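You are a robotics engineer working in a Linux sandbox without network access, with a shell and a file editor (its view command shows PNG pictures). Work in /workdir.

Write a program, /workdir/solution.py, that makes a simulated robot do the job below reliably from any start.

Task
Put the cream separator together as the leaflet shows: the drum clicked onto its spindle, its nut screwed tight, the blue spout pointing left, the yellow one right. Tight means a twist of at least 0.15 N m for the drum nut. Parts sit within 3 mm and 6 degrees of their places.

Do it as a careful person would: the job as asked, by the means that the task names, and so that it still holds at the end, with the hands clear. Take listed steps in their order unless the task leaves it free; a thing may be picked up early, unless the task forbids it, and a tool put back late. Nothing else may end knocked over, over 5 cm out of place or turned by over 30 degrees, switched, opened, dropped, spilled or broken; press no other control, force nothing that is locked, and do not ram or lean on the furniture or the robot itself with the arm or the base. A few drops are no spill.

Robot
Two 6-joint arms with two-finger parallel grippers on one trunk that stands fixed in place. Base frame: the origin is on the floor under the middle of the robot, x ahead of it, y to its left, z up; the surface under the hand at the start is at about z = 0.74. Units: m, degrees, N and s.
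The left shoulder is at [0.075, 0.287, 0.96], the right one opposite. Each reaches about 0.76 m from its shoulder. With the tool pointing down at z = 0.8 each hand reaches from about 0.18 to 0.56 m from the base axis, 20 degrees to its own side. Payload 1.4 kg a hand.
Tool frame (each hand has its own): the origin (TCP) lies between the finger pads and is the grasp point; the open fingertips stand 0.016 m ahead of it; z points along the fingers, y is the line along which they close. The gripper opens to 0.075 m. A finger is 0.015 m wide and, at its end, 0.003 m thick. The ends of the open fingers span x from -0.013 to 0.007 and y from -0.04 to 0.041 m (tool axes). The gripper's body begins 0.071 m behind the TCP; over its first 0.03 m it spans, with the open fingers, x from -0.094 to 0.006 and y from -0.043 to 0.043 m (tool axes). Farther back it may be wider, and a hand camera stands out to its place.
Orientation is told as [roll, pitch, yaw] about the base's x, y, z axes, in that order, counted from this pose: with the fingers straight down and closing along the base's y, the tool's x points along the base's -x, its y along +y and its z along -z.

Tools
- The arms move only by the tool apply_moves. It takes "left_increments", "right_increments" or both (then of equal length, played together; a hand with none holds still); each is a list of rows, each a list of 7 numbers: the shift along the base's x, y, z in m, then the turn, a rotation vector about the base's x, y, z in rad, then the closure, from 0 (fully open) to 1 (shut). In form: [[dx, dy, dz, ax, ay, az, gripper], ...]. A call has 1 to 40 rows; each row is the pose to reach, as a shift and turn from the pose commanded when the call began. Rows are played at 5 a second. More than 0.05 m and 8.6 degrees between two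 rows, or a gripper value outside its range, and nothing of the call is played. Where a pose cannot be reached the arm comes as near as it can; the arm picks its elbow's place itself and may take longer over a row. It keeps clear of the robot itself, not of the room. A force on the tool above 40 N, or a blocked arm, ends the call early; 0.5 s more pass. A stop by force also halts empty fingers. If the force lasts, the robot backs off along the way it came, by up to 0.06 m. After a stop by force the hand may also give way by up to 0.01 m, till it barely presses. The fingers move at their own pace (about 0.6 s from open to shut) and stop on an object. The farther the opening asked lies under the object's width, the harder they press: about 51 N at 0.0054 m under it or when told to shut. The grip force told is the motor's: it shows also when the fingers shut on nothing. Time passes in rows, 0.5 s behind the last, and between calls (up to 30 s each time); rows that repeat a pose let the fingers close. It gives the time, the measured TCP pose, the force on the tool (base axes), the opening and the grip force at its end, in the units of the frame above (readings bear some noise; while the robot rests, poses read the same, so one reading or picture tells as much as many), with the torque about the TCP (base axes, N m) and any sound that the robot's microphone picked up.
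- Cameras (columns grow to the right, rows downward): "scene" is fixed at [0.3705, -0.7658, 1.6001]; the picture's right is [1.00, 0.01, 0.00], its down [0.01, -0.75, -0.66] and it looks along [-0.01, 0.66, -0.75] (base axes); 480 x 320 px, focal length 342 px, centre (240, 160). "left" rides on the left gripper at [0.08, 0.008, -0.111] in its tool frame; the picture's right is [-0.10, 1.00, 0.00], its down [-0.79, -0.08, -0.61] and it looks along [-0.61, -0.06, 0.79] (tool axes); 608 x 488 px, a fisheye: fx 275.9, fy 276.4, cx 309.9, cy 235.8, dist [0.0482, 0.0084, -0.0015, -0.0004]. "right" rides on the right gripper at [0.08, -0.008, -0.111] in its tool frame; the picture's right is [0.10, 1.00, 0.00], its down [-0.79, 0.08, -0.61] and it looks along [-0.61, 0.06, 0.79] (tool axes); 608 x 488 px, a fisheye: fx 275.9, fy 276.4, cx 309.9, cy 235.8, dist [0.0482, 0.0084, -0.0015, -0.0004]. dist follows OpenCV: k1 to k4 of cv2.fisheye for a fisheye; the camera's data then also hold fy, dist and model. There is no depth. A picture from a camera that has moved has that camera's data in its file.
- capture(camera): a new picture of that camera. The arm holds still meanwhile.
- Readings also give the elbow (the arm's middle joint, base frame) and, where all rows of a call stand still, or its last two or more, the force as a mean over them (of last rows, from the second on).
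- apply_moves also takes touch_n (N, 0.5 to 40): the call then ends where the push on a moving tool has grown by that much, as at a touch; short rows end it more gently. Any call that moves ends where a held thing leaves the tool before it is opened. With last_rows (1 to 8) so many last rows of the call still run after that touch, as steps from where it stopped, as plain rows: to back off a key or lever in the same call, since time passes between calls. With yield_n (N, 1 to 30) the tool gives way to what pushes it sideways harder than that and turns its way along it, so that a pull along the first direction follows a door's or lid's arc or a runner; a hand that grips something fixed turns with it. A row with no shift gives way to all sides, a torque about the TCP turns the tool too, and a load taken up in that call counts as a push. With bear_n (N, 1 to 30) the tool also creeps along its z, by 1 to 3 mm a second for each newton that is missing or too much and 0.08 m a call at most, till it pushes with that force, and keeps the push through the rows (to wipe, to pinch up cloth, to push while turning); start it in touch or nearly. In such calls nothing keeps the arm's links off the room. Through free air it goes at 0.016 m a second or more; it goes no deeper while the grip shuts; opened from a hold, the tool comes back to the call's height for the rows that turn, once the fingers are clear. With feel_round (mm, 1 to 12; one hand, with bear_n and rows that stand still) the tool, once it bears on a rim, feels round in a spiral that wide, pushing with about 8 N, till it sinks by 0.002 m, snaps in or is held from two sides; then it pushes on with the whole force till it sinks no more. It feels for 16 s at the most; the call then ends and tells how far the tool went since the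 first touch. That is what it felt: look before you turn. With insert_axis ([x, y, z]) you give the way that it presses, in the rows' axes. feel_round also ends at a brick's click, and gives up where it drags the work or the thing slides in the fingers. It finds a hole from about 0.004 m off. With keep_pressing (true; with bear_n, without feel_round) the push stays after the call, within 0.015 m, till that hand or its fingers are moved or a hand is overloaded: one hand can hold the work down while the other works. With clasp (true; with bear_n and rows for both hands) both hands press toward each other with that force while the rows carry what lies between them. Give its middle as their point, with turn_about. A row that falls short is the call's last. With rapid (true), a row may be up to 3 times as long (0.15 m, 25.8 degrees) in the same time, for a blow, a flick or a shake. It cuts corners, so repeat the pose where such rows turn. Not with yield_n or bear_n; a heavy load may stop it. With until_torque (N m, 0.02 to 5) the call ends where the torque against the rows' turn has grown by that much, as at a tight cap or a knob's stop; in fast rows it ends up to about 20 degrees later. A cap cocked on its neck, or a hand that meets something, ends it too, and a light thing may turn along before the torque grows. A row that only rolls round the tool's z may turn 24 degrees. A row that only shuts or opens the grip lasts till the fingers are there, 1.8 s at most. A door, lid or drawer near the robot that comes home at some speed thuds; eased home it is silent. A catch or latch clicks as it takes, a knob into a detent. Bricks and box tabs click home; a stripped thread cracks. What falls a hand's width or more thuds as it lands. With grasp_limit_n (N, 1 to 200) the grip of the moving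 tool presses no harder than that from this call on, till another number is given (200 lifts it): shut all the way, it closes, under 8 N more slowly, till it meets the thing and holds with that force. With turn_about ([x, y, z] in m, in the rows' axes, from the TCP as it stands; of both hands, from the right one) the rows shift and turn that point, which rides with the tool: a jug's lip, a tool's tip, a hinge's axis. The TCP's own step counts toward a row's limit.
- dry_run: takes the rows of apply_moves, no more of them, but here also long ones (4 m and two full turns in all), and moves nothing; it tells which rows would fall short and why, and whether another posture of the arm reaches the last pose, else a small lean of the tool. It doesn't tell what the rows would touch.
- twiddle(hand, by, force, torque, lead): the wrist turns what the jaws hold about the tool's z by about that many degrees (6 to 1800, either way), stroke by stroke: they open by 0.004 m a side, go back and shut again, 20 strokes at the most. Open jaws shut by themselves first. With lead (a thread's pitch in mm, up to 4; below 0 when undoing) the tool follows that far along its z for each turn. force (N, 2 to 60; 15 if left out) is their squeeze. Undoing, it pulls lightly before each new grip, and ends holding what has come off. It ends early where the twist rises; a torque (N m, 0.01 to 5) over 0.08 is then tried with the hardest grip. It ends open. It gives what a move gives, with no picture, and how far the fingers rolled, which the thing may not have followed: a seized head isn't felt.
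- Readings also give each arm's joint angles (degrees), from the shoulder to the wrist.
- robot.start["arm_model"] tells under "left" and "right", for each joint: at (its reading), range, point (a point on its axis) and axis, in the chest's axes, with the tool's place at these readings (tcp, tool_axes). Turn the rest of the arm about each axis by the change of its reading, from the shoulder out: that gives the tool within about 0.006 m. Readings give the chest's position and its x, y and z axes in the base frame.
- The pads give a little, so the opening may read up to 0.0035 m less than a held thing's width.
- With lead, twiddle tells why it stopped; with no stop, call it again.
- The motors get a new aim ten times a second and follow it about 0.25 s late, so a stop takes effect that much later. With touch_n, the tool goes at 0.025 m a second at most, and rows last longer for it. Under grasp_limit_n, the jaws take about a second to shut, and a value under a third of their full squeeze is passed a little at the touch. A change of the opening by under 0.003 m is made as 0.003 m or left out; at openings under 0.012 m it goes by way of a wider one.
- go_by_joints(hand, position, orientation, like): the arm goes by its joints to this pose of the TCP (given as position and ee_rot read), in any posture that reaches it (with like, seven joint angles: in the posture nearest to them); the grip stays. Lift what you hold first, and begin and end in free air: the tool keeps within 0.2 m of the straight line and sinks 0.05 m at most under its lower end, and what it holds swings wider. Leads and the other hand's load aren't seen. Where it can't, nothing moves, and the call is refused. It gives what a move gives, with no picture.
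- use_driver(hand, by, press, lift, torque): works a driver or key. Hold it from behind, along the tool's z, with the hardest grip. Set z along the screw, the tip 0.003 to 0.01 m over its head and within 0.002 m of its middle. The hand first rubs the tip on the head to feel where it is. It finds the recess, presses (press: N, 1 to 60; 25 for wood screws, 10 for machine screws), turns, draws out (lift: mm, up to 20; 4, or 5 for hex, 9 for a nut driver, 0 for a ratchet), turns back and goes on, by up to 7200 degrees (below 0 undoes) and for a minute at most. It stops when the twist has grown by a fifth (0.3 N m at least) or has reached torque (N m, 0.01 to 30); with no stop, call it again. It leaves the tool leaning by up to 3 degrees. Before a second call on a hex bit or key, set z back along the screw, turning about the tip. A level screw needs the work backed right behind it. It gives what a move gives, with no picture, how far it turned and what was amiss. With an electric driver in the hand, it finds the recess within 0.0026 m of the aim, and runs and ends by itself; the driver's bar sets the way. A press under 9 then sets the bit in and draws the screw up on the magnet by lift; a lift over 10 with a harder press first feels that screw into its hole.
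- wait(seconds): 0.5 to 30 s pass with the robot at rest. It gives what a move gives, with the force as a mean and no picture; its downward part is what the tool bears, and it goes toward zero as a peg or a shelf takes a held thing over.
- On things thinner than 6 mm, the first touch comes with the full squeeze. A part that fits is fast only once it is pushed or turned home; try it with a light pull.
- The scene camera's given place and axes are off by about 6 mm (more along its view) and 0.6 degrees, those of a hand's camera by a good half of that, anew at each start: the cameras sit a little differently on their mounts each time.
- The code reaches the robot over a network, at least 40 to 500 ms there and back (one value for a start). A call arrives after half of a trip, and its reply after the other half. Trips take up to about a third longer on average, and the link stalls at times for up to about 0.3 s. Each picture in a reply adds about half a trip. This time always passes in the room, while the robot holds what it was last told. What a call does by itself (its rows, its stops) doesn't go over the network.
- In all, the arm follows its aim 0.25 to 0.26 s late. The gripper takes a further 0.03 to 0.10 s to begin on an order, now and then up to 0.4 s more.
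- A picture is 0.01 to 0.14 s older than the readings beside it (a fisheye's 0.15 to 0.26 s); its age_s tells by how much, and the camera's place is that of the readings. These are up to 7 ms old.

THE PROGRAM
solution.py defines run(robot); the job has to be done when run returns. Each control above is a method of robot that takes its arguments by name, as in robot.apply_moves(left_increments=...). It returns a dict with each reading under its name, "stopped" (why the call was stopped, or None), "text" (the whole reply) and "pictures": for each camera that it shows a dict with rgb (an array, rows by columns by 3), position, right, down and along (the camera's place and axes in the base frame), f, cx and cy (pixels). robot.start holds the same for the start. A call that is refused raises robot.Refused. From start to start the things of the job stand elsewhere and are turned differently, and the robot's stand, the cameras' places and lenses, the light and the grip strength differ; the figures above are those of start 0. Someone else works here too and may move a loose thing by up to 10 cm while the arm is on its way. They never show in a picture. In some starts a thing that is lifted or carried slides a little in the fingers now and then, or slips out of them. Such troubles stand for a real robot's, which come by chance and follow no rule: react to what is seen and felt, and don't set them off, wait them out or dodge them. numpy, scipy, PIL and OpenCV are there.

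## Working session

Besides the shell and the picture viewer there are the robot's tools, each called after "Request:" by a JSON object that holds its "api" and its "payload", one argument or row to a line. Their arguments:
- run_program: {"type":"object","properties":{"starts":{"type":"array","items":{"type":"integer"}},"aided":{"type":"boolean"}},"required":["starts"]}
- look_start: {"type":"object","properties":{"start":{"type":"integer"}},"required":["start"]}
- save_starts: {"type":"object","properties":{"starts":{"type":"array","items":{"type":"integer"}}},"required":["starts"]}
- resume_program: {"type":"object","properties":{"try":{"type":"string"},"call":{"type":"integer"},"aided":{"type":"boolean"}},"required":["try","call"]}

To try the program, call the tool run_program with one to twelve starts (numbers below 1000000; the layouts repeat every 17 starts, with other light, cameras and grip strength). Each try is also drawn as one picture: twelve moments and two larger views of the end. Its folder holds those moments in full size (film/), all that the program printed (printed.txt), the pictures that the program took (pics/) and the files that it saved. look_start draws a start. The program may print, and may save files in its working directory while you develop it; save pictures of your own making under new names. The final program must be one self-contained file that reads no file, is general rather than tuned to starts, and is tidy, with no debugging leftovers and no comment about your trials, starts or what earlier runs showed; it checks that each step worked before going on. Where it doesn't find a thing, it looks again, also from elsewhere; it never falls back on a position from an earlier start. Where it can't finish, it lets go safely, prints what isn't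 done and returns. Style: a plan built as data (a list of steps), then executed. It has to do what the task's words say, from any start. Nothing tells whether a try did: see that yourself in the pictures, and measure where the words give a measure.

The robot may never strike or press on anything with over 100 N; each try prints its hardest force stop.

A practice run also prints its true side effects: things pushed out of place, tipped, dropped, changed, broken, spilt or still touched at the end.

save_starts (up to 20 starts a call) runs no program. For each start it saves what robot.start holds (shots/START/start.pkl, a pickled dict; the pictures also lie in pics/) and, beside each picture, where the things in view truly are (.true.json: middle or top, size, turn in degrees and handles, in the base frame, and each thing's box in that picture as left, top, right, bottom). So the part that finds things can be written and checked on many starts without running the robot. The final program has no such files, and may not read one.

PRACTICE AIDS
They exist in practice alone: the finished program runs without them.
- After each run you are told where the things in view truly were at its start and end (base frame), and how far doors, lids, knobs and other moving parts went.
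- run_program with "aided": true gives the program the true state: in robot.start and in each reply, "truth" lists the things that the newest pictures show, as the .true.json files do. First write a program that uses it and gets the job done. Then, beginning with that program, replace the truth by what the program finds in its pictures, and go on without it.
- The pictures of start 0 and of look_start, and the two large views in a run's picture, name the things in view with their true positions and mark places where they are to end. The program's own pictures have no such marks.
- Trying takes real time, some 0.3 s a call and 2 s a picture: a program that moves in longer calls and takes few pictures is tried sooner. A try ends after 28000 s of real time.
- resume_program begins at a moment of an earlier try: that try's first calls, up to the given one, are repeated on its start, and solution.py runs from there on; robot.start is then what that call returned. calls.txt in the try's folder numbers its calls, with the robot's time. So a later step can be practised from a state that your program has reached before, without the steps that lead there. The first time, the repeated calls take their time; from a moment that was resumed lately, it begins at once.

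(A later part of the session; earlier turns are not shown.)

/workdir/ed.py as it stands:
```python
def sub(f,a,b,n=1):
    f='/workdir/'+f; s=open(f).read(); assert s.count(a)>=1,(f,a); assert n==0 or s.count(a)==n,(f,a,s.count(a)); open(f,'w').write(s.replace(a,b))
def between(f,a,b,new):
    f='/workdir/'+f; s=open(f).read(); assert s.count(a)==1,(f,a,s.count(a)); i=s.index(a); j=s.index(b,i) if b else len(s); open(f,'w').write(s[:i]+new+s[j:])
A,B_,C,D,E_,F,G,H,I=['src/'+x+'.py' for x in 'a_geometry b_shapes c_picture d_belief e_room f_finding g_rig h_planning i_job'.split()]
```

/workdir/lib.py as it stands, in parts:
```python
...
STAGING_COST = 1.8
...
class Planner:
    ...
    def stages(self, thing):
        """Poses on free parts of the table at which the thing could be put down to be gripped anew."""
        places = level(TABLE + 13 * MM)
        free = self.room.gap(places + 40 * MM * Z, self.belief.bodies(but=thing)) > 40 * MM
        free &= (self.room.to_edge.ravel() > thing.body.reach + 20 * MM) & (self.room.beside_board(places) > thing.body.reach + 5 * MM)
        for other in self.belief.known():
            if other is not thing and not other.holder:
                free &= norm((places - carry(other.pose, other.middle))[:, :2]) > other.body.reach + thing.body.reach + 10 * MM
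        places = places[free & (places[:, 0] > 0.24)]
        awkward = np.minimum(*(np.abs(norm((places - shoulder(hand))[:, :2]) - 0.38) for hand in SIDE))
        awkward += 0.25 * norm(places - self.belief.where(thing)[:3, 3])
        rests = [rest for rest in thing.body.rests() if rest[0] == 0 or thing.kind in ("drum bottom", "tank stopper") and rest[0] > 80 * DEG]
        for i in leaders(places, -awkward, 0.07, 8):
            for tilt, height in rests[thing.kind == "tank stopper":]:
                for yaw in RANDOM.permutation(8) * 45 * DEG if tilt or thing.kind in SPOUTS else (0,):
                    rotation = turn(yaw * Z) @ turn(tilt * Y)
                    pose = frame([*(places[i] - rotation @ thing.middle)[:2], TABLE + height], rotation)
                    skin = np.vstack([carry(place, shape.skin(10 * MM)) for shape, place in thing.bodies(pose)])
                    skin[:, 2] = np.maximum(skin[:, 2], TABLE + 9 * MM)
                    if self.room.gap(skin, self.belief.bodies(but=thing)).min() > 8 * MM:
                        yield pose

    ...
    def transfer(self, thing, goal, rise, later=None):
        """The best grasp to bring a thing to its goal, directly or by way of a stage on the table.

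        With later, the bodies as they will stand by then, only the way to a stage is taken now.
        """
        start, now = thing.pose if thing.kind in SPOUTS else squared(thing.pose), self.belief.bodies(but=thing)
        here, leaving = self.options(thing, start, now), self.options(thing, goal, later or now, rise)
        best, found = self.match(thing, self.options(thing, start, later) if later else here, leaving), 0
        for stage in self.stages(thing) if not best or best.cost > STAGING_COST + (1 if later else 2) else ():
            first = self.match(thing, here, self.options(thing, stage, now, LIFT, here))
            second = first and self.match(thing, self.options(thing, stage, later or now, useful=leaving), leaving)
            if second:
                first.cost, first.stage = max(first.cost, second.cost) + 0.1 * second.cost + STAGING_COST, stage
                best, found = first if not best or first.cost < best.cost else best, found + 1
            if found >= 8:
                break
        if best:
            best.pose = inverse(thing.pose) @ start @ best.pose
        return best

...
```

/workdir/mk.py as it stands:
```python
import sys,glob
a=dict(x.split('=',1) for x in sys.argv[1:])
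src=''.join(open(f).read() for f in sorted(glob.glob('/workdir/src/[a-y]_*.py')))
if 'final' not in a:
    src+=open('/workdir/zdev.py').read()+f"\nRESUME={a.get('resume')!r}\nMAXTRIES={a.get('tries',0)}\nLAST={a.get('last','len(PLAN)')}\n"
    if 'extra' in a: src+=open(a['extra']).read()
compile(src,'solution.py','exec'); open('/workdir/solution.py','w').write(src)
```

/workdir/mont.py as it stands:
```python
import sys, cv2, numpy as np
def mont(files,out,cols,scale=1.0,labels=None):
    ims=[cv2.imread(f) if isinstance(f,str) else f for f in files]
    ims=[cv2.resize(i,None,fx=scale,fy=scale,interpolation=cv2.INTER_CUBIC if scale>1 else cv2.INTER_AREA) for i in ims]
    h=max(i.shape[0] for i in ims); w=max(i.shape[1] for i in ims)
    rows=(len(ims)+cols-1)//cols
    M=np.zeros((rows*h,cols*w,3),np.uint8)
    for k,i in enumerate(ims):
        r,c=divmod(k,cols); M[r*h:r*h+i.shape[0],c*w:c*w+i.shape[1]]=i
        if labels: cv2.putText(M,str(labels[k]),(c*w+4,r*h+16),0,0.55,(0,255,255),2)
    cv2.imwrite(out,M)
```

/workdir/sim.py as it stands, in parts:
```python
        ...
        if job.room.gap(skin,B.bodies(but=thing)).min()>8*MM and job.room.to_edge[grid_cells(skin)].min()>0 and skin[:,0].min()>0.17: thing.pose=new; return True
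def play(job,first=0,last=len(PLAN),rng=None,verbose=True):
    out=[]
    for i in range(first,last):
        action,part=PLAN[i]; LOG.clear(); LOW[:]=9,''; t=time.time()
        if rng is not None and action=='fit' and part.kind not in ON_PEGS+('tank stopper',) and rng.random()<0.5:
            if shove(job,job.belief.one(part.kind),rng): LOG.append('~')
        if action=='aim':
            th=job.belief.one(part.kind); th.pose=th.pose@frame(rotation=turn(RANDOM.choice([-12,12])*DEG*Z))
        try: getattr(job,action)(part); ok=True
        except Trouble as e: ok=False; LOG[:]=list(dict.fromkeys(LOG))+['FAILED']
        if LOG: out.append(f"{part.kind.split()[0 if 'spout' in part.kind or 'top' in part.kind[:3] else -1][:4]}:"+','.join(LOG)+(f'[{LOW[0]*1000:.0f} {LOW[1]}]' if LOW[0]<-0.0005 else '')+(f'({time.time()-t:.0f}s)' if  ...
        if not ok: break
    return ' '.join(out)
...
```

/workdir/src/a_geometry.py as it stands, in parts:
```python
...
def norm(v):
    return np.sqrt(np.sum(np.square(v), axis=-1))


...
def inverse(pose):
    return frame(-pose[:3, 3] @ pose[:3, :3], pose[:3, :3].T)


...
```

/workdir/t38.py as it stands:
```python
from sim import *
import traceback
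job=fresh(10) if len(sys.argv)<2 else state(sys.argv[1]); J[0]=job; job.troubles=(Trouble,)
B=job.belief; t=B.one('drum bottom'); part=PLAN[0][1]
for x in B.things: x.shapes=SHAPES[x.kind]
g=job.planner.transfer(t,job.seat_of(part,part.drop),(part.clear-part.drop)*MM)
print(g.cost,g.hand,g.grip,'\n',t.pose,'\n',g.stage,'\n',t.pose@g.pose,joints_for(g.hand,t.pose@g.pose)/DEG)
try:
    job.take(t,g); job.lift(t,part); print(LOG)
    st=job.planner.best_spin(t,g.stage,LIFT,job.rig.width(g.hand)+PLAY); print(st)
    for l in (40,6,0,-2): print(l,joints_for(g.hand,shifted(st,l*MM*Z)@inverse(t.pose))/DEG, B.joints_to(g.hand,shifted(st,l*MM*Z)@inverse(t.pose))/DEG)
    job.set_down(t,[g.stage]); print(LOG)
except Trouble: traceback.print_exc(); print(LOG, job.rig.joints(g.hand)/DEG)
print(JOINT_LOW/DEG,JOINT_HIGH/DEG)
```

View /workdir/shots/10/pics/000_scene.png

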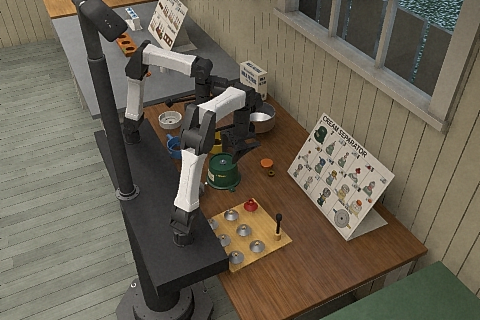

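```bash
cd /workdir && export OMP_NUM_THREADS=1 OPENBLAS_NUM_THREADS=1 && python3 - <<'EOF'
from ed import *
sub(H,'''                first.cost, first.stage = max(first.cost, second.cost) + 0.1 * second.cost + STAGING_COST, stage
                best, found = first if not best or first.cost < best.cost else best, found + 1
            if found >= 8:
                break
''','''                first.cost = max(first.cost, second.cost) + 0.1 * second.cost + STAGING_COST
                first.stage = stage @ inverse(start) @ thing.pose
                best, found = first if not best or first.cost < best.cost else best, found + 1
            if found >= 8 and best.cost < STAGING_COST + 1.5 + 0.08 * found:
                break
''')
sub(H,"awkward += 0.25 * norm(","awkward += 0.4 * norm(")
EOF
python3 t38.py; python3 t38.py 041_start10/state00.pkl; sed -i 's/def play(job,first=0,last=len(PLAN)/def play(job,first=0,last=int(os.environ.get("LAST",len(PLAN)))/' sim.py; (LAST=1 python3 sim.py 0 3 4 5 7 8 > o1.txt &  LAST=1 python3 sim.py 9 10 11 12 14 15 16 > o2.txt; wait); cat o1.txt o2.txt
```

```text
4.975910608822219 left Grip(radius=21, heights=(8.2,), width=16.3, opening=32, cost=0.6, flange=True) 
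 [[ 0.06 -0.65  0.76  0.21]
 [-0.66  0.55  0.52 -0.02]
 [-0.75 -0.53 -0.39  0.78]
 [ 0.    0.    0.    1.  ]] 
 [[ 0.57 -0.82 -0.    0.48]
 [-0.34 -0.24  0.91 -0.22]
 [-0.75 -0.52 -0.41  0.78]
 [ 0.    0.    0.    1.  ]] 
 [[-0.5   0.76 -0.42  0.23]
 [ 0.85  0.52 -0.08 -0.02]
 [ 0.16 -0.39 -0.91  0.8 ]
 [ 0.    0.    0.    1.  ]] [52.75 48.73 82.18 61.06 67.85 -7.18]
['l5.0S']
[[ 1.   -0.09 -0.    0.48]
 [-0.04 -0.41  0.91 -0.22]
 [-0.08 -0.91 -0.41  0.78]
 [ 0.    0.    0.    1.  ]]
40 [ 53.1   60.52  56.4   20.74 109.    54.6 ] [ 55.19  57.59  59.81  15.66 111.18  54.78]
6 [ 53.1   63.41  58.74  15.5  109.    54.6 ] [ 55.25  60.54  62.15  10.38 111.22  54.83]
0 [ 53.1   64.01  59.    14.64 109.    54.6 ] [ 55.26  61.14  62.42   9.52 111.22  54.84]
-2 [ 53.1   64.21  59.08  14.36 109.    54.6 ] [ 55.26  61.34  62.5    9.24 111.22  54.84]
['l5.0S']
[-140.  -60.   25.  -88.    2. -118.] [110. 118. 160.  88. 178. 118.]
5.208531114162356 left Grip(radius=21, heights=(8.2,), width=16.3, opening=32, cost=0.6, flange=True) 
 [[ 0.04 -0.65  0.76  0.21]
 [-0.64  0.57  0.52 -0.02]
 [-0.77 -0.5  -0.39  0.78]
 [ 0.    0.    0.    1.  ]] 
 [[ 0.55 -0.84 -0.    0.47]
 [-0.34 -0.22  0.91 -0.17]
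 [-0.76 -0.5  -0.41  0.78]
 [ 0.    0.    0.    1.  ]] 
 [[-0.5   0.76 -0.42  0.22]
 [ 0.85  0.52 -0.08 -0.02]
 [ 0.16 -0.39 -0.91  0.8 ]
 [ 0.    0.    0.    1.  ]] [53.05 48.3  83.01 60.51 67.69 -6.78]
['l5.2S']
[[ 0.96 -0.29 -0.    0.47]
 [-0.12 -0.39  0.91 -0.17]
 [-0.26 -0.87 -0.41  0.78]
 [ 0.    0.    0.    1.  ]]
40 [47.42 53.43 66.04 23.34 97.36 51.51] [49.23 50.85 68.91 18.04 99.24 51.27]
6 [47.42 56.34 68.65 17.82 97.36 51.51] [49.28 53.79 71.58 12.45 99.27 51.31]
0 [47.42 56.92 68.98 16.9  97.36 51.51] [49.29 54.38 71.92 11.52 99.28 51.32]
-2 [47.42 57.12 69.08 16.6  97.36 51.51] [49.29 54.58 72.02 11.21 99.28 51.32]
['l5.2S']
[-140.  -60.   25.  -88.    2. -118.] [110. 118. 160.  88. 178. 118.]
0 bott:r2.4,l0.3 | 5s rows207 looks8
3 bott:r4.3S,r2.4,l0.3(10s) | 10s rows311 looks13
4 bott:l4.5S,r2.4,l0.3(11s) | 11s rows342 looks13
5 bott:l3.1,r0.3 | 5s rows210 looks8
7 bott:r3.8,HELD1lift,l0.3 | 4s rows212 looks8
8 bott:r4.9S,r2.4,r1.4(10s) | 10s rows276 looks13
9 bott:r5.0S,r2.9,l0.4(14s) | 14s rows325 looks13
10 bott:l5.0S,r3.0,l0.3[-2 glide/rise](16s) | 16s rows358 looks13
11 bott:l3.5,r0.3 | 4s rows211 looks8
12 bott:l3.9,l0.3 | 7s rows181 looks8
14 bott:r5.1S,r2.6,l0.3(15s) | 15s rows330 looks13
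15 bott:r4.5S,r2.3,l0.3(10s) | 10s rows336 looks13
16 bott:r2.5,l0.3 | 3s rows209 looks8
```

```bash
cd /workdir && python3 mk.py && cat rep.py
```

```text
import sys,glob,re
for a in sys.argv[1:]:
    for d in sorted(glob.glob(f'/workdir/runs/{a}_*')):
        print('==',d.split('/')[-1]); L=open(d+'/trace.txt').read().split('\n')
        for l in L:
            if re.search('PRINT|SEARCH|found|NOTE|FORCE|RUB|END|DRY|survey|STAGE',l): print(l[:260])
        print(' '.join(m[1]+':'+m[2] for l in L if (m:=re.search(r'TAKE \S+ (\S{2})\S* \S+ cost(\S+)',l))), '| last',L[-2][:14])
```

Request:
{"api": "run_program", "payload": {
  "starts": [27,21,19],
  "aided": true
}}

```text
start 27: the program ran to its end; ended at 1287 s after 594 calls; force stops 0; side effects: none; picture: runs/044_start27/film.png
truly, at the start (base frame, m): cone disc middle [0.197, -0.203, 0.771], turned -84.0 degrees; cone disc middle [0.206, -0.291, 0.771], turned -84.0 degrees; cone disc middle [0.215, -0.378, 0.771], turned -84.0 degrees; cone disc middle [0.285, -0.194, 0.771], turned -84.0 degrees; cone disc middle [0.293, -0.282, 0.771], turned -84.0 degrees; cone disc middle [0.302, -0.369, 0.771], turned -84.0 degrees; top disc middle [0.372, -0.185, 0.777], turned -84.0 degrees; drum hood middle [0.246, 0.119, 0.769], turned 123.0 degrees; skim spout middle [0.249, 0.314, 0.765], turned 96.0 degrees; cream spout middle [0.428, 0.271, 0.765], turned 71.0 degrees; float chamber middle [0.289, 0.505, 0.758], turned 92.0 degrees; milk float middle [0.558, 0.021, 0.748], turned 4.0 degrees; milk tank middle [0.648, 0.28, 0.79], turned 58.0 degrees; tank stopper middle [0.39, -0.361, 0.813], turned -84.0 degrees; drum bottom middle [0.241, 0.003, 0.762], turned 105.0 degrees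; drum nut middle [0.544, -0.043, 0.746], turned -175.0 degrees
truly, at the end (base frame, m): skim spout middle [0.355, 0.068, 0.852], turned 90.0 degrees; cream spout middle [0.355, -0.009, 0.896], turned -90.0 degrees; float chamber middle [0.354, 0.031, 0.933], turned 8.0 degrees; milk tank middle [0.354, 0.03, 0.995], turned 1.0 degrees; tank stopper middle [0.353, 0.031, 1.015], turned -24.0 degrees; drying board middle [0.293, -0.282, 0.762], turned -84.0 degrees

start 21: the program ran to its end; ended at 1218 s after 573 calls; force stops 0; side effects: none; picture: runs/044_start21/film.png
truly, at the start (base frame, m): cone disc middle [0.28, -0.207, 0.771], turned -87.0 degrees; cone disc middle [0.284, -0.295, 0.771], turned -87.0 degrees; cone disc middle [0.288, -0.383, 0.771], turned -87.0 degrees; cone disc middle [0.368, -0.203, 0.771], turned -87.0 degrees; cone disc middle [0.372, -0.291, 0.771], turned -87.0 degrees; cone disc middle [0.376, -0.379, 0.771], turned -87.0 degrees; top disc middle [0.456, -0.199, 0.777], turned -87.0 degrees; drum hood middle [0.307, 0.133, 0.769], turned -143.0 degrees; skim spout middle [0.277, 0.325, 0.765], turned 88.0 degrees; cream spout middle [0.451, 0.234, 0.765], turned -100.0 degrees; float chamber middle [0.439, 0.422, 0.758], turned 80.0 degrees; milk float middle [0.515, 0.061, 0.748], turned 149.0 degrees; milk tank middle [0.68, 0.254, 0.79], turned 67.0 degrees; tank stopper middle [0.464, -0.375, 0.813], turned -87.0 degrees; drum bottom middle [0.291, 0.038, 0.762], turned 91.0 degrees; drum nut middle [0.448, -0.092, 0.746], turned -177.0 degrees
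truly, at the end (base frame, m): skim spout middle [0.405, 0.069, 0.852], turned 90.0 degrees; cream spout middle [0.404, -0.009, 0.896], turned -90.0 degrees; float chamber middle [0.404, 0.03, 0.933], turned 31.0 degrees; milk float middle [0.57, -0.017, 0.748], turned 150.0 degrees; milk tank middle [0.68, 0.254, 0.79], turned 67.0 degrees; tank stopper middle [0.464, -0.375, 0.813], turned -87.0 degrees; drum bottom middle [0.405, 0.03, 0.873], turned -106.0 degrees; drum nut middle [0.405, 0.03, 0.91], turned -163.0 degrees; drying board middle [0.372, -0.291, 0.762], turned -87.0 degrees
drum bottom: the drum bottom is not where it was
drum bottom: the drum bottom is not where it was
drum bottom: the drum bottom is not where it was
milk float: the milk float is not where it was
milk float: the milk float can't be gripped where it is
milk float: the milk float can't be gripped where it is
milk float: the milk float can't be gripped where it is
milk float: the milk float can't be gripped where it is
milk float: the milk float can't be gripped where it is
milk float: the milk float can't be gripped where it is
milk float: the milk float can't be gripped where it is
TROUBLE the milk float failed 8 times

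start 19: the program ran to its end; ended at 1308 s after 543 calls; force stops 0; side effects: none; picture: runs/044_start19/film.png
truly, at the start (base frame, m): cone disc middle [0.23, -0.248, 0.771], turned -78.0 degrees; cone disc middle [0.249, -0.334, 0.771], turned -78.0 degrees; cone disc middle [0.268, -0.42, 0.771], turned -78.0 degrees; cone disc middle [0.316, -0.229, 0.771], turned -78.0 degrees; cone disc middle [0.335, -0.315, 0.771], turned -78.0 degrees; cone disc middle [0.354, -0.401, 0.771], turned -78.0 degrees; top disc middle [0.402, -0.21, 0.777], turned -78.0 degrees; drum hood middle [0.455, -0.019, 0.769], turned -156.0 degrees; skim spout middle [0.234, 0.207, 0.765], turned 89.0 degrees; cream spout middle [0.397, 0.27, 0.765], turned 92.0 degrees; float chamber middle [0.41, 0.458, 0.758], turned 168.0 degrees; milk float middle [0.191, -0.004, 0.748], turned -85.0 degrees; milk tank middle [0.625, 0.27, 0.79], turned 131.0 degrees; tank stopper middle [0.44, -0.382, 0.813], turned -78.0 degrees; drum bottom middle [0.215, -0.091, 0.784], turned -90.0 degrees; drum nut middle [0.488, -0.128, 0.746], turned -175.0 degrees
truly, at the end (base frame, m): skim spout middle [0.355, 0.069, 0.852], turned 90.0 degrees; cream spout middle [0.355, -0.009, 0.896], turned -89.0 degrees; float chamber middle [0.355, 0.031, 0.933], turned 110.0 degrees; milk float middle [0.191, -0.004, 0.748], turned -85.0 degrees; milk tank middle [0.625, 0.27, 0.79], turned 131.0 degrees; tank stopper middle [0.44, -0.382, 0.813], turned -78.0 degrees; drum nut middle [0.355, 0.03, 0.91], turned 175.0 degrees; drying board middle [0.335, -0.315, 0.762], turned -78.0 degrees
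drum nut: the drum nut does not go in
milk float: the milk float is not where it was
milk float: the milk float is not where it was
milk float: the milk float is not where it was
milk float: the milk float can't be gripped where it is
milk float: the milk float can't be gripped where it is
milk float: the milk float can't be gripped where it is
milk float: the milk float can't be gripped where it is
milk float: the milk float can't be gripped where it is
TROUBLE the milk float failed 8 times
```

```bash
cd /workdir && python3 rep.py 044 | cut -c1-220
```

```text
== 044_start19
[41 96] survey [353.9  32.9 739.9] []
[64 171] NOTE heard: snap
[289 602]   RUB [ -1.5   0.2 175.8] tilt[0.5 1.4] yaw30
[290 610]   RUB [ -0.6  -0.4 175.8] tilt[0.4 1.6] yaw30
[295 625]   RUB [ -0.8  -0.2 175.8] tilt[0.6 1. ] yaw30
[296 634]   RUB [ -0.8  -0.  175.7] tilt[0.5 1. ] yaw30
[303 651]   RUB [  0.1  -0.7 175.6] tilt[0.9 1.6] yaw30
[304 660]   RUB [ -0.6  -0.  175.6] tilt[1.  1.7] yaw30
[304 660] PRINT drum nut: the drum nut does not go in
[316 685]   RUB [ -0.    0.4 175.3] tilt[0.3 0.8] yaw0
[317 694]   RUB [  1.4   0.4 171.9] tilt[0.4 1.1] yaw-0
[483 1146] PRINT milk float: the milk float is not where it was
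[484 1149] SEARCH milk float
[498 1176]   found [-164.3  -34.4    0.3] tilt[ 0.1 -0.1] yaw-0
[504 1201] PRINT milk float: the milk float is not where it was
[505 1204] SEARCH milk float
[519 1230]   found [-164.2  -34.     0.3] tilt[ 0.1 -0.1] yaw-0
[525 1256] PRINT milk float: the milk float is not where it was
[526 1259] SEARCH milk float
[540 1285]   found [-165.   -34.3   15.1] tilt[-1.8  1.2] yaw136
[540 1285] PRINT milk float: the milk float can't be gripped where it is
[540 1285] PRINT milk float: the milk float can't be gripped where it is
[540 1285] PRINT milk float: the milk float can't be gripped where it is
[540 1285] PRINT milk float: the milk float can't be gripped where it is
[540 1285] PRINT milk float: the milk float can't be gripped where it is
[540 1285] PRINT TROUBLE the milk float failed 8 times
[543 1308] END [('skim', 90.0, 0, 0.827), ('crea', -89.0, 0, 0.871), ('cham', 110.0, 0, 0.915), ('floa', -85.0, 0, 0.74), ('tank', 131.0, 0, 0.74), ('stop', -78.0, 0, 0.752), ('nut', 175.0, 0, 0.903)]
bo:0.5 di:0.6 di:0.5 di:0.3 di:0.5 di:0.1 di:0.1 di:0.1 ho:0.1 nu:0.3 sp:0.2 sp:0.4 sp:0.2 sp:0.0 ch:0.6 fl:3.1 fl:4.8 fl:6.3 | last [543 1308] END
== 044_start21
[41 92] survey [404.8  30.8 740. ] []
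[41 92] TAKE drum bottom left cost4.5 w13.2 tilt120 h43 [291.3  41.3 768.3] [ 40.9  24.1 132.7   4.   89.   70.1] STAGE
[78 196] PRINT drum bottom: the drum bottom is not where it was
[85 204] PRINT drum bottom: the drum bottom is not where it was
[87 206] PRINT drum bottom: the drum bottom is not where it was
[98 229]   RUB [-0.2 -1.1 93. ] tilt[0.7 0.7] yaw80
[116 269] NOTE heard: snap
[252 520]   RUB [ -0.2  -0.7 137.1] tilt[0.8 0.7] yaw40
[541 1141] PRINT milk float: the milk float is not where it was
[542 1144] SEARCH milk float
[570 1202]   found [163.6 -44.7  13.2] tilt[ 0.1 -0.2] yaw-76
[570 1202] PRINT milk float: the milk float can't be gripped where it is
[570 1202] PRINT milk float: the milk float can't be gripped where it is
[570 1202] PRINT milk float: the milk float can't be gripped where it is
[570 1202] PRINT milk float: the milk float can't be gripped where it is
[570 1202] PRINT milk float: the milk float can't be gripped where it is
[570 1202] PRINT milk float: the milk float can't be gripped where it is
[570 1202] PRINT milk float: the milk float can't be gripped where it is
[570 1202] PRINT TROUBLE the milk float failed 8 times
[573 1218] END [('skim', 90.0, 0, 0.827), ('crea', -90.0, 0, 0.871), ('cham', 31.0, 0, 0.915), ('floa', 150.0, 0, 0.74), ('tank', 67.0, 0, 0.74), ('stop', -87.0, 0, 0.752), ('bott', -106.0, 0, 0.829), ('nut', -163.0, 0, 
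bo:4.5 bo:2.2 bo:0.3 di:0.5 di:0.5 di:0.6 di:0.2 di:0.2 di:0.2 di:0.2 ho:0.0 nu:0.3 sp:0.3 sp:0.2 sp:0.2 sp:0.1 ch:0.6 fl:2.1 | last [573 1218] END
== 044_start27
[41 93] survey [354.3  27.3 740. ] []
[41 93] TAKE drum bottom left cost5.2 w16.3 tilt-67 h8 [224.5 -15.7 802.8] [53.1 48.4 82.8 60.7 67.8 -6.9] STAGE
[79 212]   RUB [-0.6 -1.1 93.9] tilt[1.  1.3] yaw-10
[97 253] NOTE heard: snap
[594 1286] END [('skim', 90.0, 0, 0.827), ('crea', -90.0, 0, 0.871), ('cham', 8.0, 0, 0.915), ('tank', 1.0, 0, 0.945), ('stop', -24.0, 1, 0.953)]
bo:5.2 bo:2.8 bo:0.3 di:1.0 di:0.4 di:0.7 di:0.4 di:0.8 di:0.2 di:0.1 ho:0.2 nu:0.4 sp:0.4 sp:0.4 sp:0.2 sp:0.1 ch:0.6 fl:0.6 ta:0.9 st:0.6 sp:0.6 sp:0.7 | last [594 1286] END
```

```bash
cd /workdir && grep -n -A200 "CHECKPOINT 19" runs/044_start19/trace.txt | cut -c1-200 | head -40; grep -A12 "CHECKPOINT 10" runs/044_start19/trace.txt | cut -c1-200; cat sh.py; python3 sh.py 044_start19 483 504 525 full
```

```text
313:[479 1135] CHECKPOINT 19 call 479
314-[479 1135] TAKE milk float left cost3.1 w56 tilt-0 h25 [188.6  -1.3 765.6] [ 59.7  33.8 113.7  33.   89.   59.6] 
315-[483 1146] look l base.78 stop.39 | floa [-164.4  -34.     0.8] tilt[1.1 0. ] yaw-0
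316-[483 1146] PRINT milk float: the milk float is not where it was
317-[484 1149] SEARCH milk float
318-[488 1155] look l base.61 | base [0. 0. 0.] tilt[ 0. -0.] yaw0
319-[494 1169] look r base.58 | base [0. 0. 0.] tilt[ 0. -0.] yaw0
320-[498 1176] look r base.64 | base [0. 0. 0.] tilt[ 0. -0.] yaw0
321-[498 1176]   found [-164.3  -34.4    0.3] tilt[ 0.1 -0.1] yaw-0
322-[498 1176] TAKE milk float left cost4.8 w56 tilt0 h25 [188.2  -1.8 765.1] [ 60.3  33.5 114.1  32.4  90.   60.3] 
323-[504 1201] look l base.74 stop.41 | floa [-164.3  -34.4    0.3] tilt[ 0.1 -0.1] yaw-0
324-[504 1201] PRINT milk float: the milk float is not where it was
325-[505 1204] SEARCH milk float
326-[509 1210] look l base.61 | base [0. 0. 0.] tilt[ 0. -0.] yaw0
327-[515 1224] look r base.57 | base [0. 0. 0.] tilt[ 0. -0.] yaw0
328-[519 1230] look r base.65 | base [0. 0. 0.] tilt[ 0. -0.] yaw0
329-[519 1230]   found [-164.2  -34.     0.3] tilt[ 0.1 -0.1] yaw-0
330-[519 1230] TAKE milk float left cost6.3 w56 tilt0 h25 [188.2  -1.4 765.1] [ 60.2  33.5 114.2  32.4  90.   60.2] 
331-[525 1256] look l base.78 stop.44 | floa [-164.2  -34.     0.3] tilt[ 0.1 -0.1] yaw-0
332-[525 1256] PRINT milk float: the milk float is not where it was
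333-[526 1259] SEARCH milk float
334-[530 1265] look l base.61 | base [0. 0. 0.] tilt[ 0. -0.] yaw0
335-[536 1278] look r base.57 | base [0. 0. 0.] tilt[ 0. -0.] yaw0
336-[540 1285] look r base.67 | base [0. 0. 0.] tilt[ 0. -0.] yaw0
337-[540 1285]   found [-165.   -34.3   15.1] tilt[-1.8  1.2] yaw136
338-[540 1285] PRINT milk float: the milk float can't be gripped where it is
339-[540 1285] PRINT milk float: the milk float can't be gripped where it is
340-[540 1285] PRINT milk float: the milk float can't be gripped where it is
341-[540 1285] PRINT milk float: the milk float can't be gripped where it is
342-[540 1285] PRINT milk float: the milk float can't be gripped where it is
343-[540 1285] PRINT TROUBLE the milk float failed 8 times
344-[543 1308] END [('skim', 90.0, 0, 0.827), ('crea', -89.0, 0, 0.871), ('cham', 110.0, 0, 0.915), ('floa', -85.0, 0, 0.74), ('tank', 131.0, 0, 0.74), ('stop', -78.0, 0, 0.752), ('nut', 175.0, 0, 0.9
[387 942] CHECKPOINT 10 call 387
[388 942] TRUTH []
[388 942] CHECKPOINT 11 call 388
[389 942] TRUTH []
[389 942] CHECKPOINT 12 call 389
[390 942] TRUTH []
[390 942] CHECKPOINT 13 call 390
[391 942] TRUTH []
[391 942] CHECKPOINT 14 call 391
[391 942] TAKE skim spout left cost0.2 w3.2 tilt10 h42 [275.6 202.4 781.5] [ 26.4  12.1 141.3  18.5  84.5 -33.7] 
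[397 978] look l base.87 skim.89 | skim [-121.   138.     0.2] tilt[ 0.1 -0.2] yaw89
[399 981] look l base.93 skim.86 | skim [-121.1  138.     0.2] tilt[ 0.1 -0.2] yaw89
[401 985]   grip 0->2.8 51.8N
# usage: sh.py RUN n1 n2 ... [raw|full] : zoomed overlays of logged looks
import sys,glob,pickle,cv2,numpy as np
from mont import mont
run=glob.glob('/workdir/runs/'+sys.argv[1]+'*')[0]; opt=[a for a in sys.argv[2:] if not a.isdigit()]; ims=[]; ns=[int(a) for a in sys.argv[2:] if a.isdigit()]
U=lambda v:v/np.linalg.norm(v)
for n in ns:
    d=pickle.load(open(f'{run}/look{n:04}.pkl','rb')); im=cv2.imdecode(d['jpg'],1); o=d['pose'][:3,3]; R=d['pose'][:3,:3]
    def proj(p):
        c=(p-o)@R; r=np.maximum(np.hypot(c[...,0],c[...,1]),1e-9); t=np.minimum(np.arctan2(r,c[...,2]),1.6); return c[...,:2]*(t*np.polyval(d['bend'],t*t)/r)[...,None]*d['focal']+d['centre']
    if 'full' in opt:
        im=im[:370].copy()
        if 'raw' not in opt:
            for u,v in proj(d['edges']): cv2.circle(im,(int(round(u)),int(round(v))),0,(255,0,255),-1)
        ims.append(cv2.rotate(im,cv2.ROTATE_180)); continue
    W=400; a=d['target']-o; D=np.linalg.norm(a); a=a/D; r=U(np.cross(a,[0,0,1])); dn=np.cross(a,r); f=W/2/min(d['half']/D,1.0)
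    u,v=np.meshgrid(np.arange(W)-W/2,np.arange(W)-W/2); m=proj(o+(a+u[...,None]/f*r+v[...,None]/f*dn)).astype(np.float32)
    im=cv2.remap(im,m[...,0],m[...,1],cv2.INTER_LANCZOS4); c=d['edges']-o
    if 'raw' not in opt:
        for x,y,z in zip(c@r,c@dn,c@a):
            if z>0.01: cv2.circle(im,(int(round(x/z*f+W/2)),int(round(y/z*f+W/2))),1,(255,0,255),-1)
    ims.append(im)
mont(ims,'/workdir/v/a.png',min(len(ims),3 if 'full' in opt else 4),labels=ns)
```

View /workdir/v/a.png

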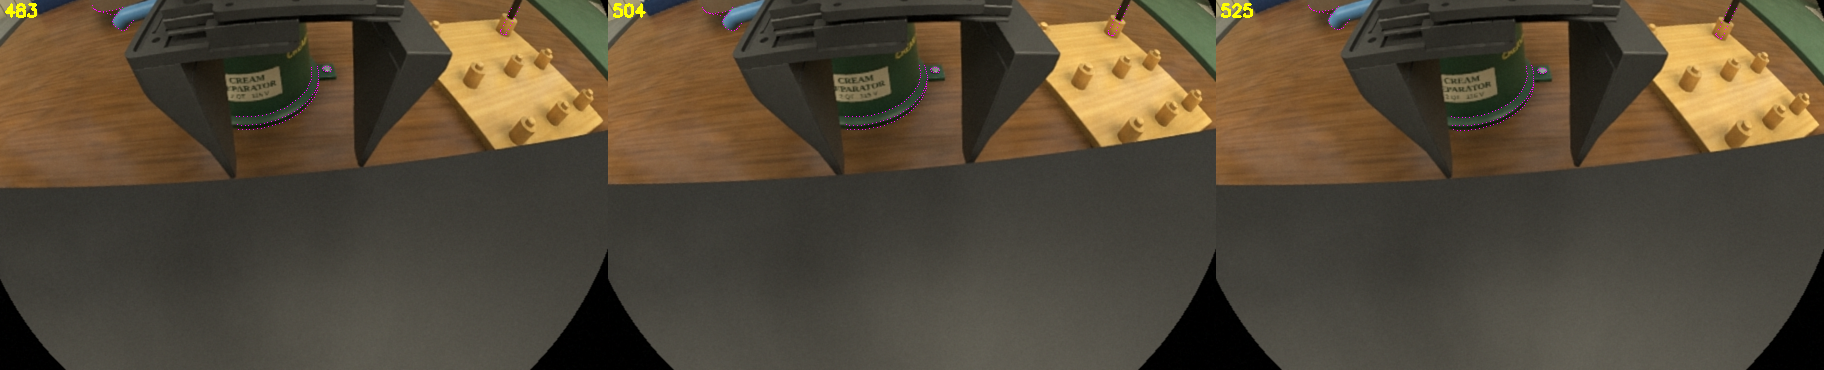

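```bash
cd /workdir && sed -n 1,/CHECKPOINT\ 1\ /p runs/044_start21/trace.txt | cut -c1-170 | sed -n 8,45p; python3 sh.py 044_start21 73 78 85 87 ; grep -n -A12 "def behind_stand" src/*.py; grep -n -A8 "def shows" src/*.py; grep -n '"milk float"\|"drum nut"\|"drum bottom"' -A2 src/b_shapes.py
```

```text
[56 149] look l base.73 bott.71 | bott [-171.7  -44.    73.8] tilt[ 37.  -36.8] yaw157
[58 153]   move 4.0 err [ 0.  -1.1  3.6] [-169.3  -43.3   40.9] tilt[ 36.7 -37.1] yaw158 F [ 3.2 -2.3  0.9]
[61 157] look l base.75 bott.69 | bott [-176.9  -52.3   39.6] tilt[ 41.9 -32.1] yaw163
[61 157] TAKE drum bottom right cost2.2 w13.2 tilt80 h57 [273.2 -53.8 764.6] [30.  52.5 95.3 56.  64.4 60.9] 
[67 174] look r base.85 bott.60 | bott [-177.   -52.4   39.6] tilt[ 41.9 -32.1] yaw163
[69 178] look r base.83 bott.52 | bott [-177.1  -52.4   39.6] tilt[ 41.9 -32.1] yaw164
[71 182]   grip 0->13.2 58.7N
[73 184] look r base.84 bott.60 | bott [-177.7  -53.    79.6] tilt[ 41.9 -32. ] yaw164
[75 193]   move 35.0 err [1.7 2.8 6.9] [  3.2   3.3 119.9] tilt[-0.9 -1.2] yaw50 F [-0.9  0.  -2.1]
[76 193] look r base.73 bott.55 | bott [  2.9   1.7 120.2] tilt[-1.2 -1.3] yaw51
[77 196]   move 12.0 err [-0.  -0.4 -0.7] [ -0.6  -0.7 105.9] tilt[0.4 0.1] yaw50 F [ 0.7 -0.5 -1.9]
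[78 196] look r base.66 bott.21 | bott [ -0.3  -0.5 106.2] tilt[0.3 0.1] yaw50
[78 196] PRINT drum bottom: the drum bottom is not where it was
[79 198]   move 12.0 err [-0.1 -0.9 -0.6] [ -0.4  -1.9 111.7] tilt[0.3 0. ] yaw50 F [ 0.1 -0.5 -1.5]
[80 198] look r base.69 bott.56 | bott [ -0.8  -1.2 111.6] tilt[0.4 0. ] yaw50
[82 202]   move 35.0 err [0.9 0.7 3.8] [  1.3   0.7 116.3] tilt[-0.2 -0.5] yaw30 F [-0.6 -0.7 -1.3]
[83 202] look r base.71 bott.55 | bott [  1.3   0.3 116.4] tilt[-0.4 -0.4] yaw30
[84 204]   move 12.0 err [1.  0.4 1. ] [  1.5   0.1 107.8] tilt[-0.1 -0.2] yaw30 F [-0.4 -0.3 -0.9]
[85 204] look r base.72 bott.32 | bott [  2.    0.2 108.1] tilt[-0.3 -0.2] yaw30
[85 204] PRINT drum bottom: the drum bottom is not where it was
[86 206]   move 12.0 err [-1.7 -1.9 -5.2] [ -0.3  -3.5 107.2] tilt[0.6 0.9] yaw30 F [-0.2  0.  -1.4]
[87 206] look r base.70 bott.15 | bott [ -0.6  -3.2 106.9] tilt[0.6 0.9] yaw30
[87 206] PRINT drum bottom: the drum bottom is not where it was
[88 208]   move 12.0 err [-1.6 -0.5 -4.1] [ -2.8  -4.7 108.2] tilt[1.  1.5] yaw30 F [ 0.5  0.6 -3.2]
[89 208] look r base.69 bott.55 | bott [ -2.   -5.1 108.2] tilt[1.  1.3] yaw30
[91 214]   move 35.0 err [-0.6  1.4  0.8] [ -1.    1.8 113.4] tilt[-0.1  0.2] yaw80 F [-0.7  0.4 -2. ]
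[92 214] look r base.71 bott.56 | bott [ -1.1   2.2 113.4] tilt[-0.   0.4] yaw80
[93 216]   move 12.0 err [1.4 0.3 0.5] [  1.7   0.2 107.4] tilt[-0.3 -0. ] yaw80 F [-0.2  1.2 -1.9]
[94 216] look r base.70 bott.61 | bott [  1.2   0.9 107.9] tilt[-0.5 -0.2] yaw80
[95 217]   move 4.0 err [0.7 0.6 1.7] [  3.    2.  110.2] tilt[-1.1 -0.5] yaw80 F [-0.8 -0.5 -0.9]
[96 219]   move 4.0 err [-0.4 -0.2 -1.2] [  1.7   0.6 107.4] tilt[-0.4  0. ] yaw80 F [ 0.7 -0.6 -1.6]
[97 221]   move 4.0 err [0.8 0.3 4.3] [ 0.1 -1.  96.9] tilt[0.6 0.6] yaw80 F [-1.2  0.2 -1.7]
[98 229]   RUB [-0.2 -1.1 93. ] tilt[0.7 0.7] yaw80
[99 231]   move 12.0 err [-0.4  0.4  1.9] [-0.6  0.4 90.5] tilt[-0.  0.] yaw80 F [ 0.3 -1.1 -1. ]
[102 235] look r base.80 bott.56 | bott [ 0.  -0.1 90.1] tilt[ 0.2 -0.4] yaw80
[102 235] TAKE drum bottom left cost0.3 w13.2 tilt10 h56 [403.2  32.5 885.7] [38.  39.6 71.7 59.  89.9 -1.6] 
[108 251] look l base.76 bott.54 | bott [ 0.2  0.3 90.1] tilt[0.2 0. ] yaw80
[110 254] look l base.77 bott.57 | bott [ 0.2  0.2 90.2] tilt[0.1 0.3] yaw80
src/c_picture.py:18:def behind_stand(eye, points, margin=4 * MM):
src/c_picture.py-19-    """Which points the robot's own stand hides from an eye over it."""
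src/c_picture.py-20-    to_edge, to_points = STAND_EDGE + margin * X - eye, points - eye
src/c_picture.py-21-    return (points[..., 2] < STAND_EDGE[2]) & (to_points[..., 0] * to_edge[..., 2] > to_points[..., 2] * to_edge[..., 0])
src/c_picture.py-22-
src/c_picture.py-23-
src/c_picture.py-24-class Picture:
src/c_picture.py-25-    """A hand camera's picture, with the readings of both arms at its moment."""
src/c_picture.py-26-
src/c_picture.py-27-    def __init__(self, data, hand, readings):
src/c_picture.py-28-        self.hand, self.readings = hand, readings
src/c_picture.py-29-        self.rgb = np.asarray(data["rgb"])[:400]
src/c_picture.py-30-        self.focal = np.array([data["f"], data["fy"]])
src/c_picture.py:69:    def shows(self, points):
src/c_picture.py-70-        return self.clear[self.cells(self.project(points))] & ~behind_stand(self.eye, points)
src/c_picture.py-71-
src/c_picture.py-72-    def linear(self, points, tangents, centre):
src/c_picture.py-73-        """Pixels of edge points, the edges' normals, and how the pixels follow a twist about centre."""
src/c_picture.py-74-        pixels = self.project(points)
src/c_picture.py-75-        slope = (self.project(points[:, None] + 1e-5 * np.eye(3)) - pixels[:, None]).transpose(0, 2, 1) / 1e-5
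src/c_picture.py-76-        along = unit(np.einsum("nij,nj->ni", slope, tangents))
src/c_picture.py-77-        follow = np.concatenate([slope, np.cross((points - centre)[:, None], slope)], axis=2)
133:    "drum bottom": [Turned([(0, 12), (6.1, 12), (6.1, 0), (28, 0), (28, 11.5), (36, 11.5), (36, 16.3),
134-                            (11.3, 16.3), (11.3, 32.5), (6.6, 32.5), (6.6, 73.5), (4.7, 73.5), (4.7, 86),
135-                            (3.5, 88), (0, 88)], dull=(1, 4, 7, 9, 11))],
--
142:    "drum nut": [Turned([(5.4, 0), (15, 0), (15, 13), (5.4, 13)], dull=(0,))],
143-    "skim spout": [Turned([(38.3, 5.5), (48, 5.5), (48, 0), (50.5, 0), (50.5, 5.5), (55, 5.5), (55, 50),
144-                           (51.8, 50), (51.8, 8), (41.5, 8), (41.5, 22), (38.3, 22)],
--
152:    "milk float": [Turned([(0, 0), (28, 0), (28, 14), (26, 16), (0, 16)])],
153-    "milk tank": [Turned([(0, 0), (50, 0), (50, 6), (55, 6), (85.1, 34.4), (85.1, 100), (81.7, 100), (81.7, 36.2),
154-                          (52.4, 8), (11.8, 8), (11.8, 25.8), (7.5, 25.8), (7.5, 8), (0, 8)], dull=(1, 2, 3, 9, 12))],
--
159:HUE_OF = {"base": "green", "top disc": "red", "drum nut": "brass", "skim spout": "blue", "cream spout": "yellow",
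160:          "milk float": "orange", "tank stopper": "black"}
161-
162-# A finger's outline in the tool frame, y counted from its pad: tip, kink and shoulder of the
```

View /workdir/v/a.png

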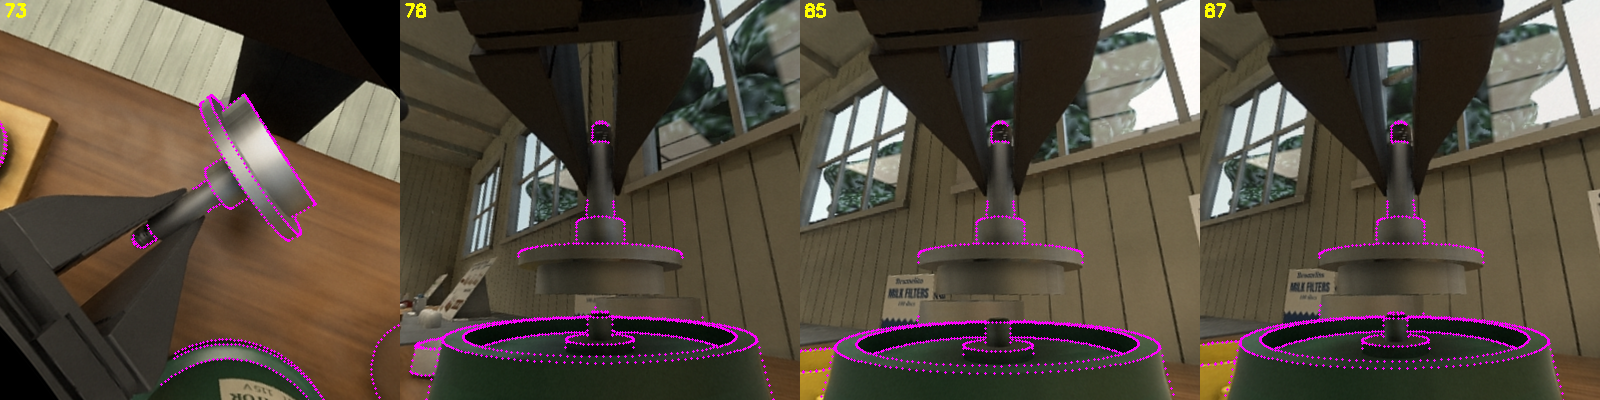

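```bash
cd /workdir && awk '/CHECKPOINT 9 /,/wind/' runs/044_start19/trace.txt | cut -c1-150; for r in 21 27; do awk '/CHECKPOINT 9 /,/wind/' runs/044_start$r/trace.txt | cut -c1-150 | tail -n 7; done; python3 sh.py 044_start19 286 292 298 313
```

```text
[269 558] CHECKPOINT 9 call 269
[269 558] TAKE drum nut right cost0.3 w30 tilt10 h21 [ 484.4 -125.1  760.3] [22.6 52.7 78.3 37.5 91.4  2.8] 
[273 568] look r base.70 nut.81 | nut [ 133.5 -157.7   -0.2] tilt[-1.8  0.1] yaw-0
[275 572] look r base.63 nut.67 | nut [ 133.5 -157.6   -0.2] tilt[-1.7  0.1] yaw-1
[277 576]   grip 0->28.0 51.7N
[279 579] look r base.62 nut.65 | nut [ 133.2 -158.    35.5] tilt[-0.8  0.2] yaw-1
[281 584]   move 35.0 err [-0.7  0.3 -0.2] [ -0.8   1.  189.1] tilt[-0.  -0.1] yaw30 F [-2.5 -2.4 -1.9]
[282 584] look r base.66 nut.56 | nut [ -0.9   1.8 188.7] tilt[0.1 0. ] yaw30
[283 587]   move 12.0 err [-0.4  0.5 -0.6] [ -0.6   0.6 184.2] tilt[0.1 0.2] yaw30 F [1.8 2.8 1.4]
[284 587] look r base.67 nut.58 | nut [ -0.7   0.9 184. ] tilt[0.  0.2] yaw30
[285 589]   move 4.0 err [1.  1.4 0.3] [  1.8   1.7 184.2] tilt[-0.6  0.1] yaw30 F [1.2 1.5 0.3]
[286 590]   move 4.0 err [-1.3 -0.9 -0.2] [ -0.9  -0.6 184.2] tilt[-0.1  0.6] yaw30 F [ 0.6  1.  -0.9]
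[287 592]   move 4.0 err [-1.2  0.3  0.1] [ -1.1   0.7 184.3] tilt[-0.2  0.6] yaw30 F [1.2 2.8 0.6]
[288 594]   move 4.0 err [-0.1  0.   5.4] [ -1.1  -0.4 175.9] tilt[0.6 1.3] yaw30 F [-1.2 -1.9 -0.5]
[289 602]   RUB [ -1.5   0.2 175.8] tilt[0.5 1.4] yaw30
[290 610]   RUB [ -0.6  -0.4 175.8] tilt[0.4 1.6] yaw30
[291 613]   move 12.0 err [-0.2  0.4 -0.6] [ -0.4   0.4 184.1] tilt[0.1 0.2] yaw30 F [3.7 4.5 2. ]
[292 613] look r base.64 nut.58 | nut [ -0.7   0.8 184.1] tilt[0. 0.] yaw30
[293 615]   move 4.0 err [-0.5 -0.4 -0.6] [ -0.1  -0.1 183.7] tilt[-0.2  0.3] yaw30 F [ 1.2  1.1 -0.9]
[294 617]   move 4.0 err [ 0.  -0.2  5.4] [ -0.3  -1.1 175.9] tilt[0.5 1. ] yaw30 F [-2.7 -2.1 -0.8]
[295 625]   RUB [ -0.8  -0.2 175.8] tilt[0.6 1. ] yaw30
[296 634]   RUB [ -0.8  -0.  175.7] tilt[0.5 1. ] yaw30
[297 636]   move 12.0 err [-0.9  0.7  1.2] [ -1.3   0.9 186. ] tilt[0.1 0. ] yaw30 F [2.4 2.8 0.8]
[298 636] look r base.66 nut.59 | nut [ -0.7   0.8 185.7] tilt[-0.1  0.2] yaw30
[299 638]   move 4.0 err [ 0.1 -0.5 -0.2] [  0.9  -0.3 185.7] tilt[-0.4  0.4] yaw30 F [2.  2.2 1.1]
[300 639]   move 4.0 err [ 0.3 -0.6 -0. ] [  0.7  -0.1 185.7] tilt[-0.3  0.4] yaw30 F [3.2 3.  0.7]
[301 641]   move 4.0 err [ 0.6 -1.  -0. ] [  1.3  -0.6 185.7] tilt[-0.3  0.4] yaw30 F [0.9 1.9 0.5]
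[302 643]   move 4.0 err [-0.3  0.2  5.2] [ -0.1  -0.9 175.8] tilt[0.7 1.4] yaw30 F [-1.2 -1.  -0.9]
[303 651]   RUB [  0.1  -0.7 175.6] tilt[0.9 1.6] yaw30
[304 660]   RUB [ -0.6  -0.  175.6] tilt[1.  1.7] yaw30
[304 660] PRINT drum nut: the drum nut does not go in
[305 662]   move 12.0 err [-0.4 -0.9 -0.9] [ -1.2  -1.2 188.3] tilt[1.3 2. ] yaw30 F [2.9 3.4 0.6]
[306 662] look r base.66 nut.59 | nut [ -0.9  -1.3 188.2] tilt[1.2 2.1] yaw30
[308 667]   move 35.0 err [-0.2  1.3  1.2] [ -0.9   1.8 190.2] tilt[-0.1 -0.2] yaw0 F [ 1.3  1.2 -1.1]
[309 667] look r base.61 nut.60 | nut [ -0.7   1.8 190.2] tilt[-0.7 -0.2] yaw0
[310 669]   move 12.0 err [-0.5  0.7 -0.8] [ -1.    1.2 184. ] tilt[-0.2 -0. ] yaw0 F [-0.5  0.1 -0.7]
[311 669] look r base.63 nut.61 | nut [ -1.3   1.6 183.9] tilt[-0.2 -0. ] yaw0
[312 672]   move 4.0 err [-0.7  0.1  0.3] [ -0.3   0.5 184.1] tilt[-0.4  0.2] yaw0 F [-0.9  1.  -0.7]
[313 673]   move 4.0 err [-0.3  0.5  0.2] [ -0.1   1.1 184.3] tilt[-0.5  0. ] yaw0 F [2.9 4.7 1.2]
[314 675]   move 4.0 err [-0.   0.4 -0.2] [  0.4   0.8 184.1] tilt[-0.7  0.2] yaw0 F [ 1.4  1.3 -0.4]
[315 677]   move 4.0 err [0.  0.1 4.9] [  0.1   0.1 175.4] tilt[0.1 0.9] yaw0 F [-1.7 -1.7 -0.6]
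[316 685]   RUB [ -0.    0.4 175.3] tilt[0.3 0.8] yaw0
[317 694]   RUB [  1.4   0.4 171.9] tilt[0.4 1.1] yaw-0
[318 696]   move 12.0 err [1.7 0.2 9.9] [  1.6   0.6 172.2] tilt[-1.  -0.6] yaw-0 F [2.3 3.4 3.6]
[319 699]   wind -65 twist 0.13 T 0.04 
[352 702] look r base.83 nut.60 | nut [ -1.8   1.3 189.2] tilt[ 0.4 -0. ] yaw20
[353 704]   move 12.0 err [-0.1 -0.9 -0.2] [ -0.1  -1.  184.8] tilt[-0.1  0.1] yaw20 F [-1.3  0.1 -0.5]
[354 704] look r base.83 nut.63 | nut [ -0.4  -0.6 184.7] tilt[-0.3  0.1] yaw20
[355 706]   move 4.0 err [-0.3 -0.2 -0.1] [  0.1   0.2 184.8] tilt[-0.4 -0. ] yaw20 F [0.8 0.4 0.7]
[356 708]   move 4.0 err [0.7 0.5 3.1] [  0.4  -0.3 173.3] tilt[0.6 0.8] yaw20 F [-1.  -1.1  0.2]
[357 710]   move 12.0 err [ 0.2 -0.2 10.7] [  0.2  -0.  173.2] tilt[-0.5 -0.4] yaw20 F [-0.3 -0.8  2.8]
[358 714]   wind -60 twist 0.10 T 0.09 
[331 689] look r base.76 nut.61 | nut [  0.3   1.3 190.7] tilt[0.3 0.1] yaw29
[332 691]   move 12.0 err [ 0.   0.3 -0.3] [  0.1  -0.  184.7] tilt[ 0.  -0.1] yaw30 F [-0.4 -0.4 -0.9]
[333 691] look r base.75 nut.66 | nut [ -0.4   0.9 184.3] tilt[-0.  -0.1] yaw30
[334 693]   move 4.0 err [0.3 0.5 0.3] [  0.8   1.  184.6] tilt[-0.5 -0.1] yaw30 F [-0.7 -0.9 -1.6]
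[335 695]   move 4.0 err [-0.1  0.3  2.7] [  0.3   0.2 172.9] tilt[0.5 1. ] yaw30 F [-3.1 -0.9 -0.4]
[336 697]   move 12.0 err [ 0.   0.6 10.7] [ -0.2   0.5 172.8] tilt[-0.5 -0.3] yaw30 F [1.7 1.3 4.6]
[337 701]   wind -90 twist 0.10 T 0.05 Traceback (most recent call last):
  File "/workdir/sh.py", line 7, in <module>
    d=pickle.load(open(f'{run}/look{n:04}.pkl','rb')); im=cv2.imdecode(d['jpg'],1); o=d['pose'][:3,3]; R=d['pose'][:3,:3]
                  ~~~~^^^^^^^^^^^^^^^^^^^^^^^^^^^^^^
FileNotFoundError: [Errno 2] No such file or directory: '/workdir/runs/044_start19/look0286.pkl'
```

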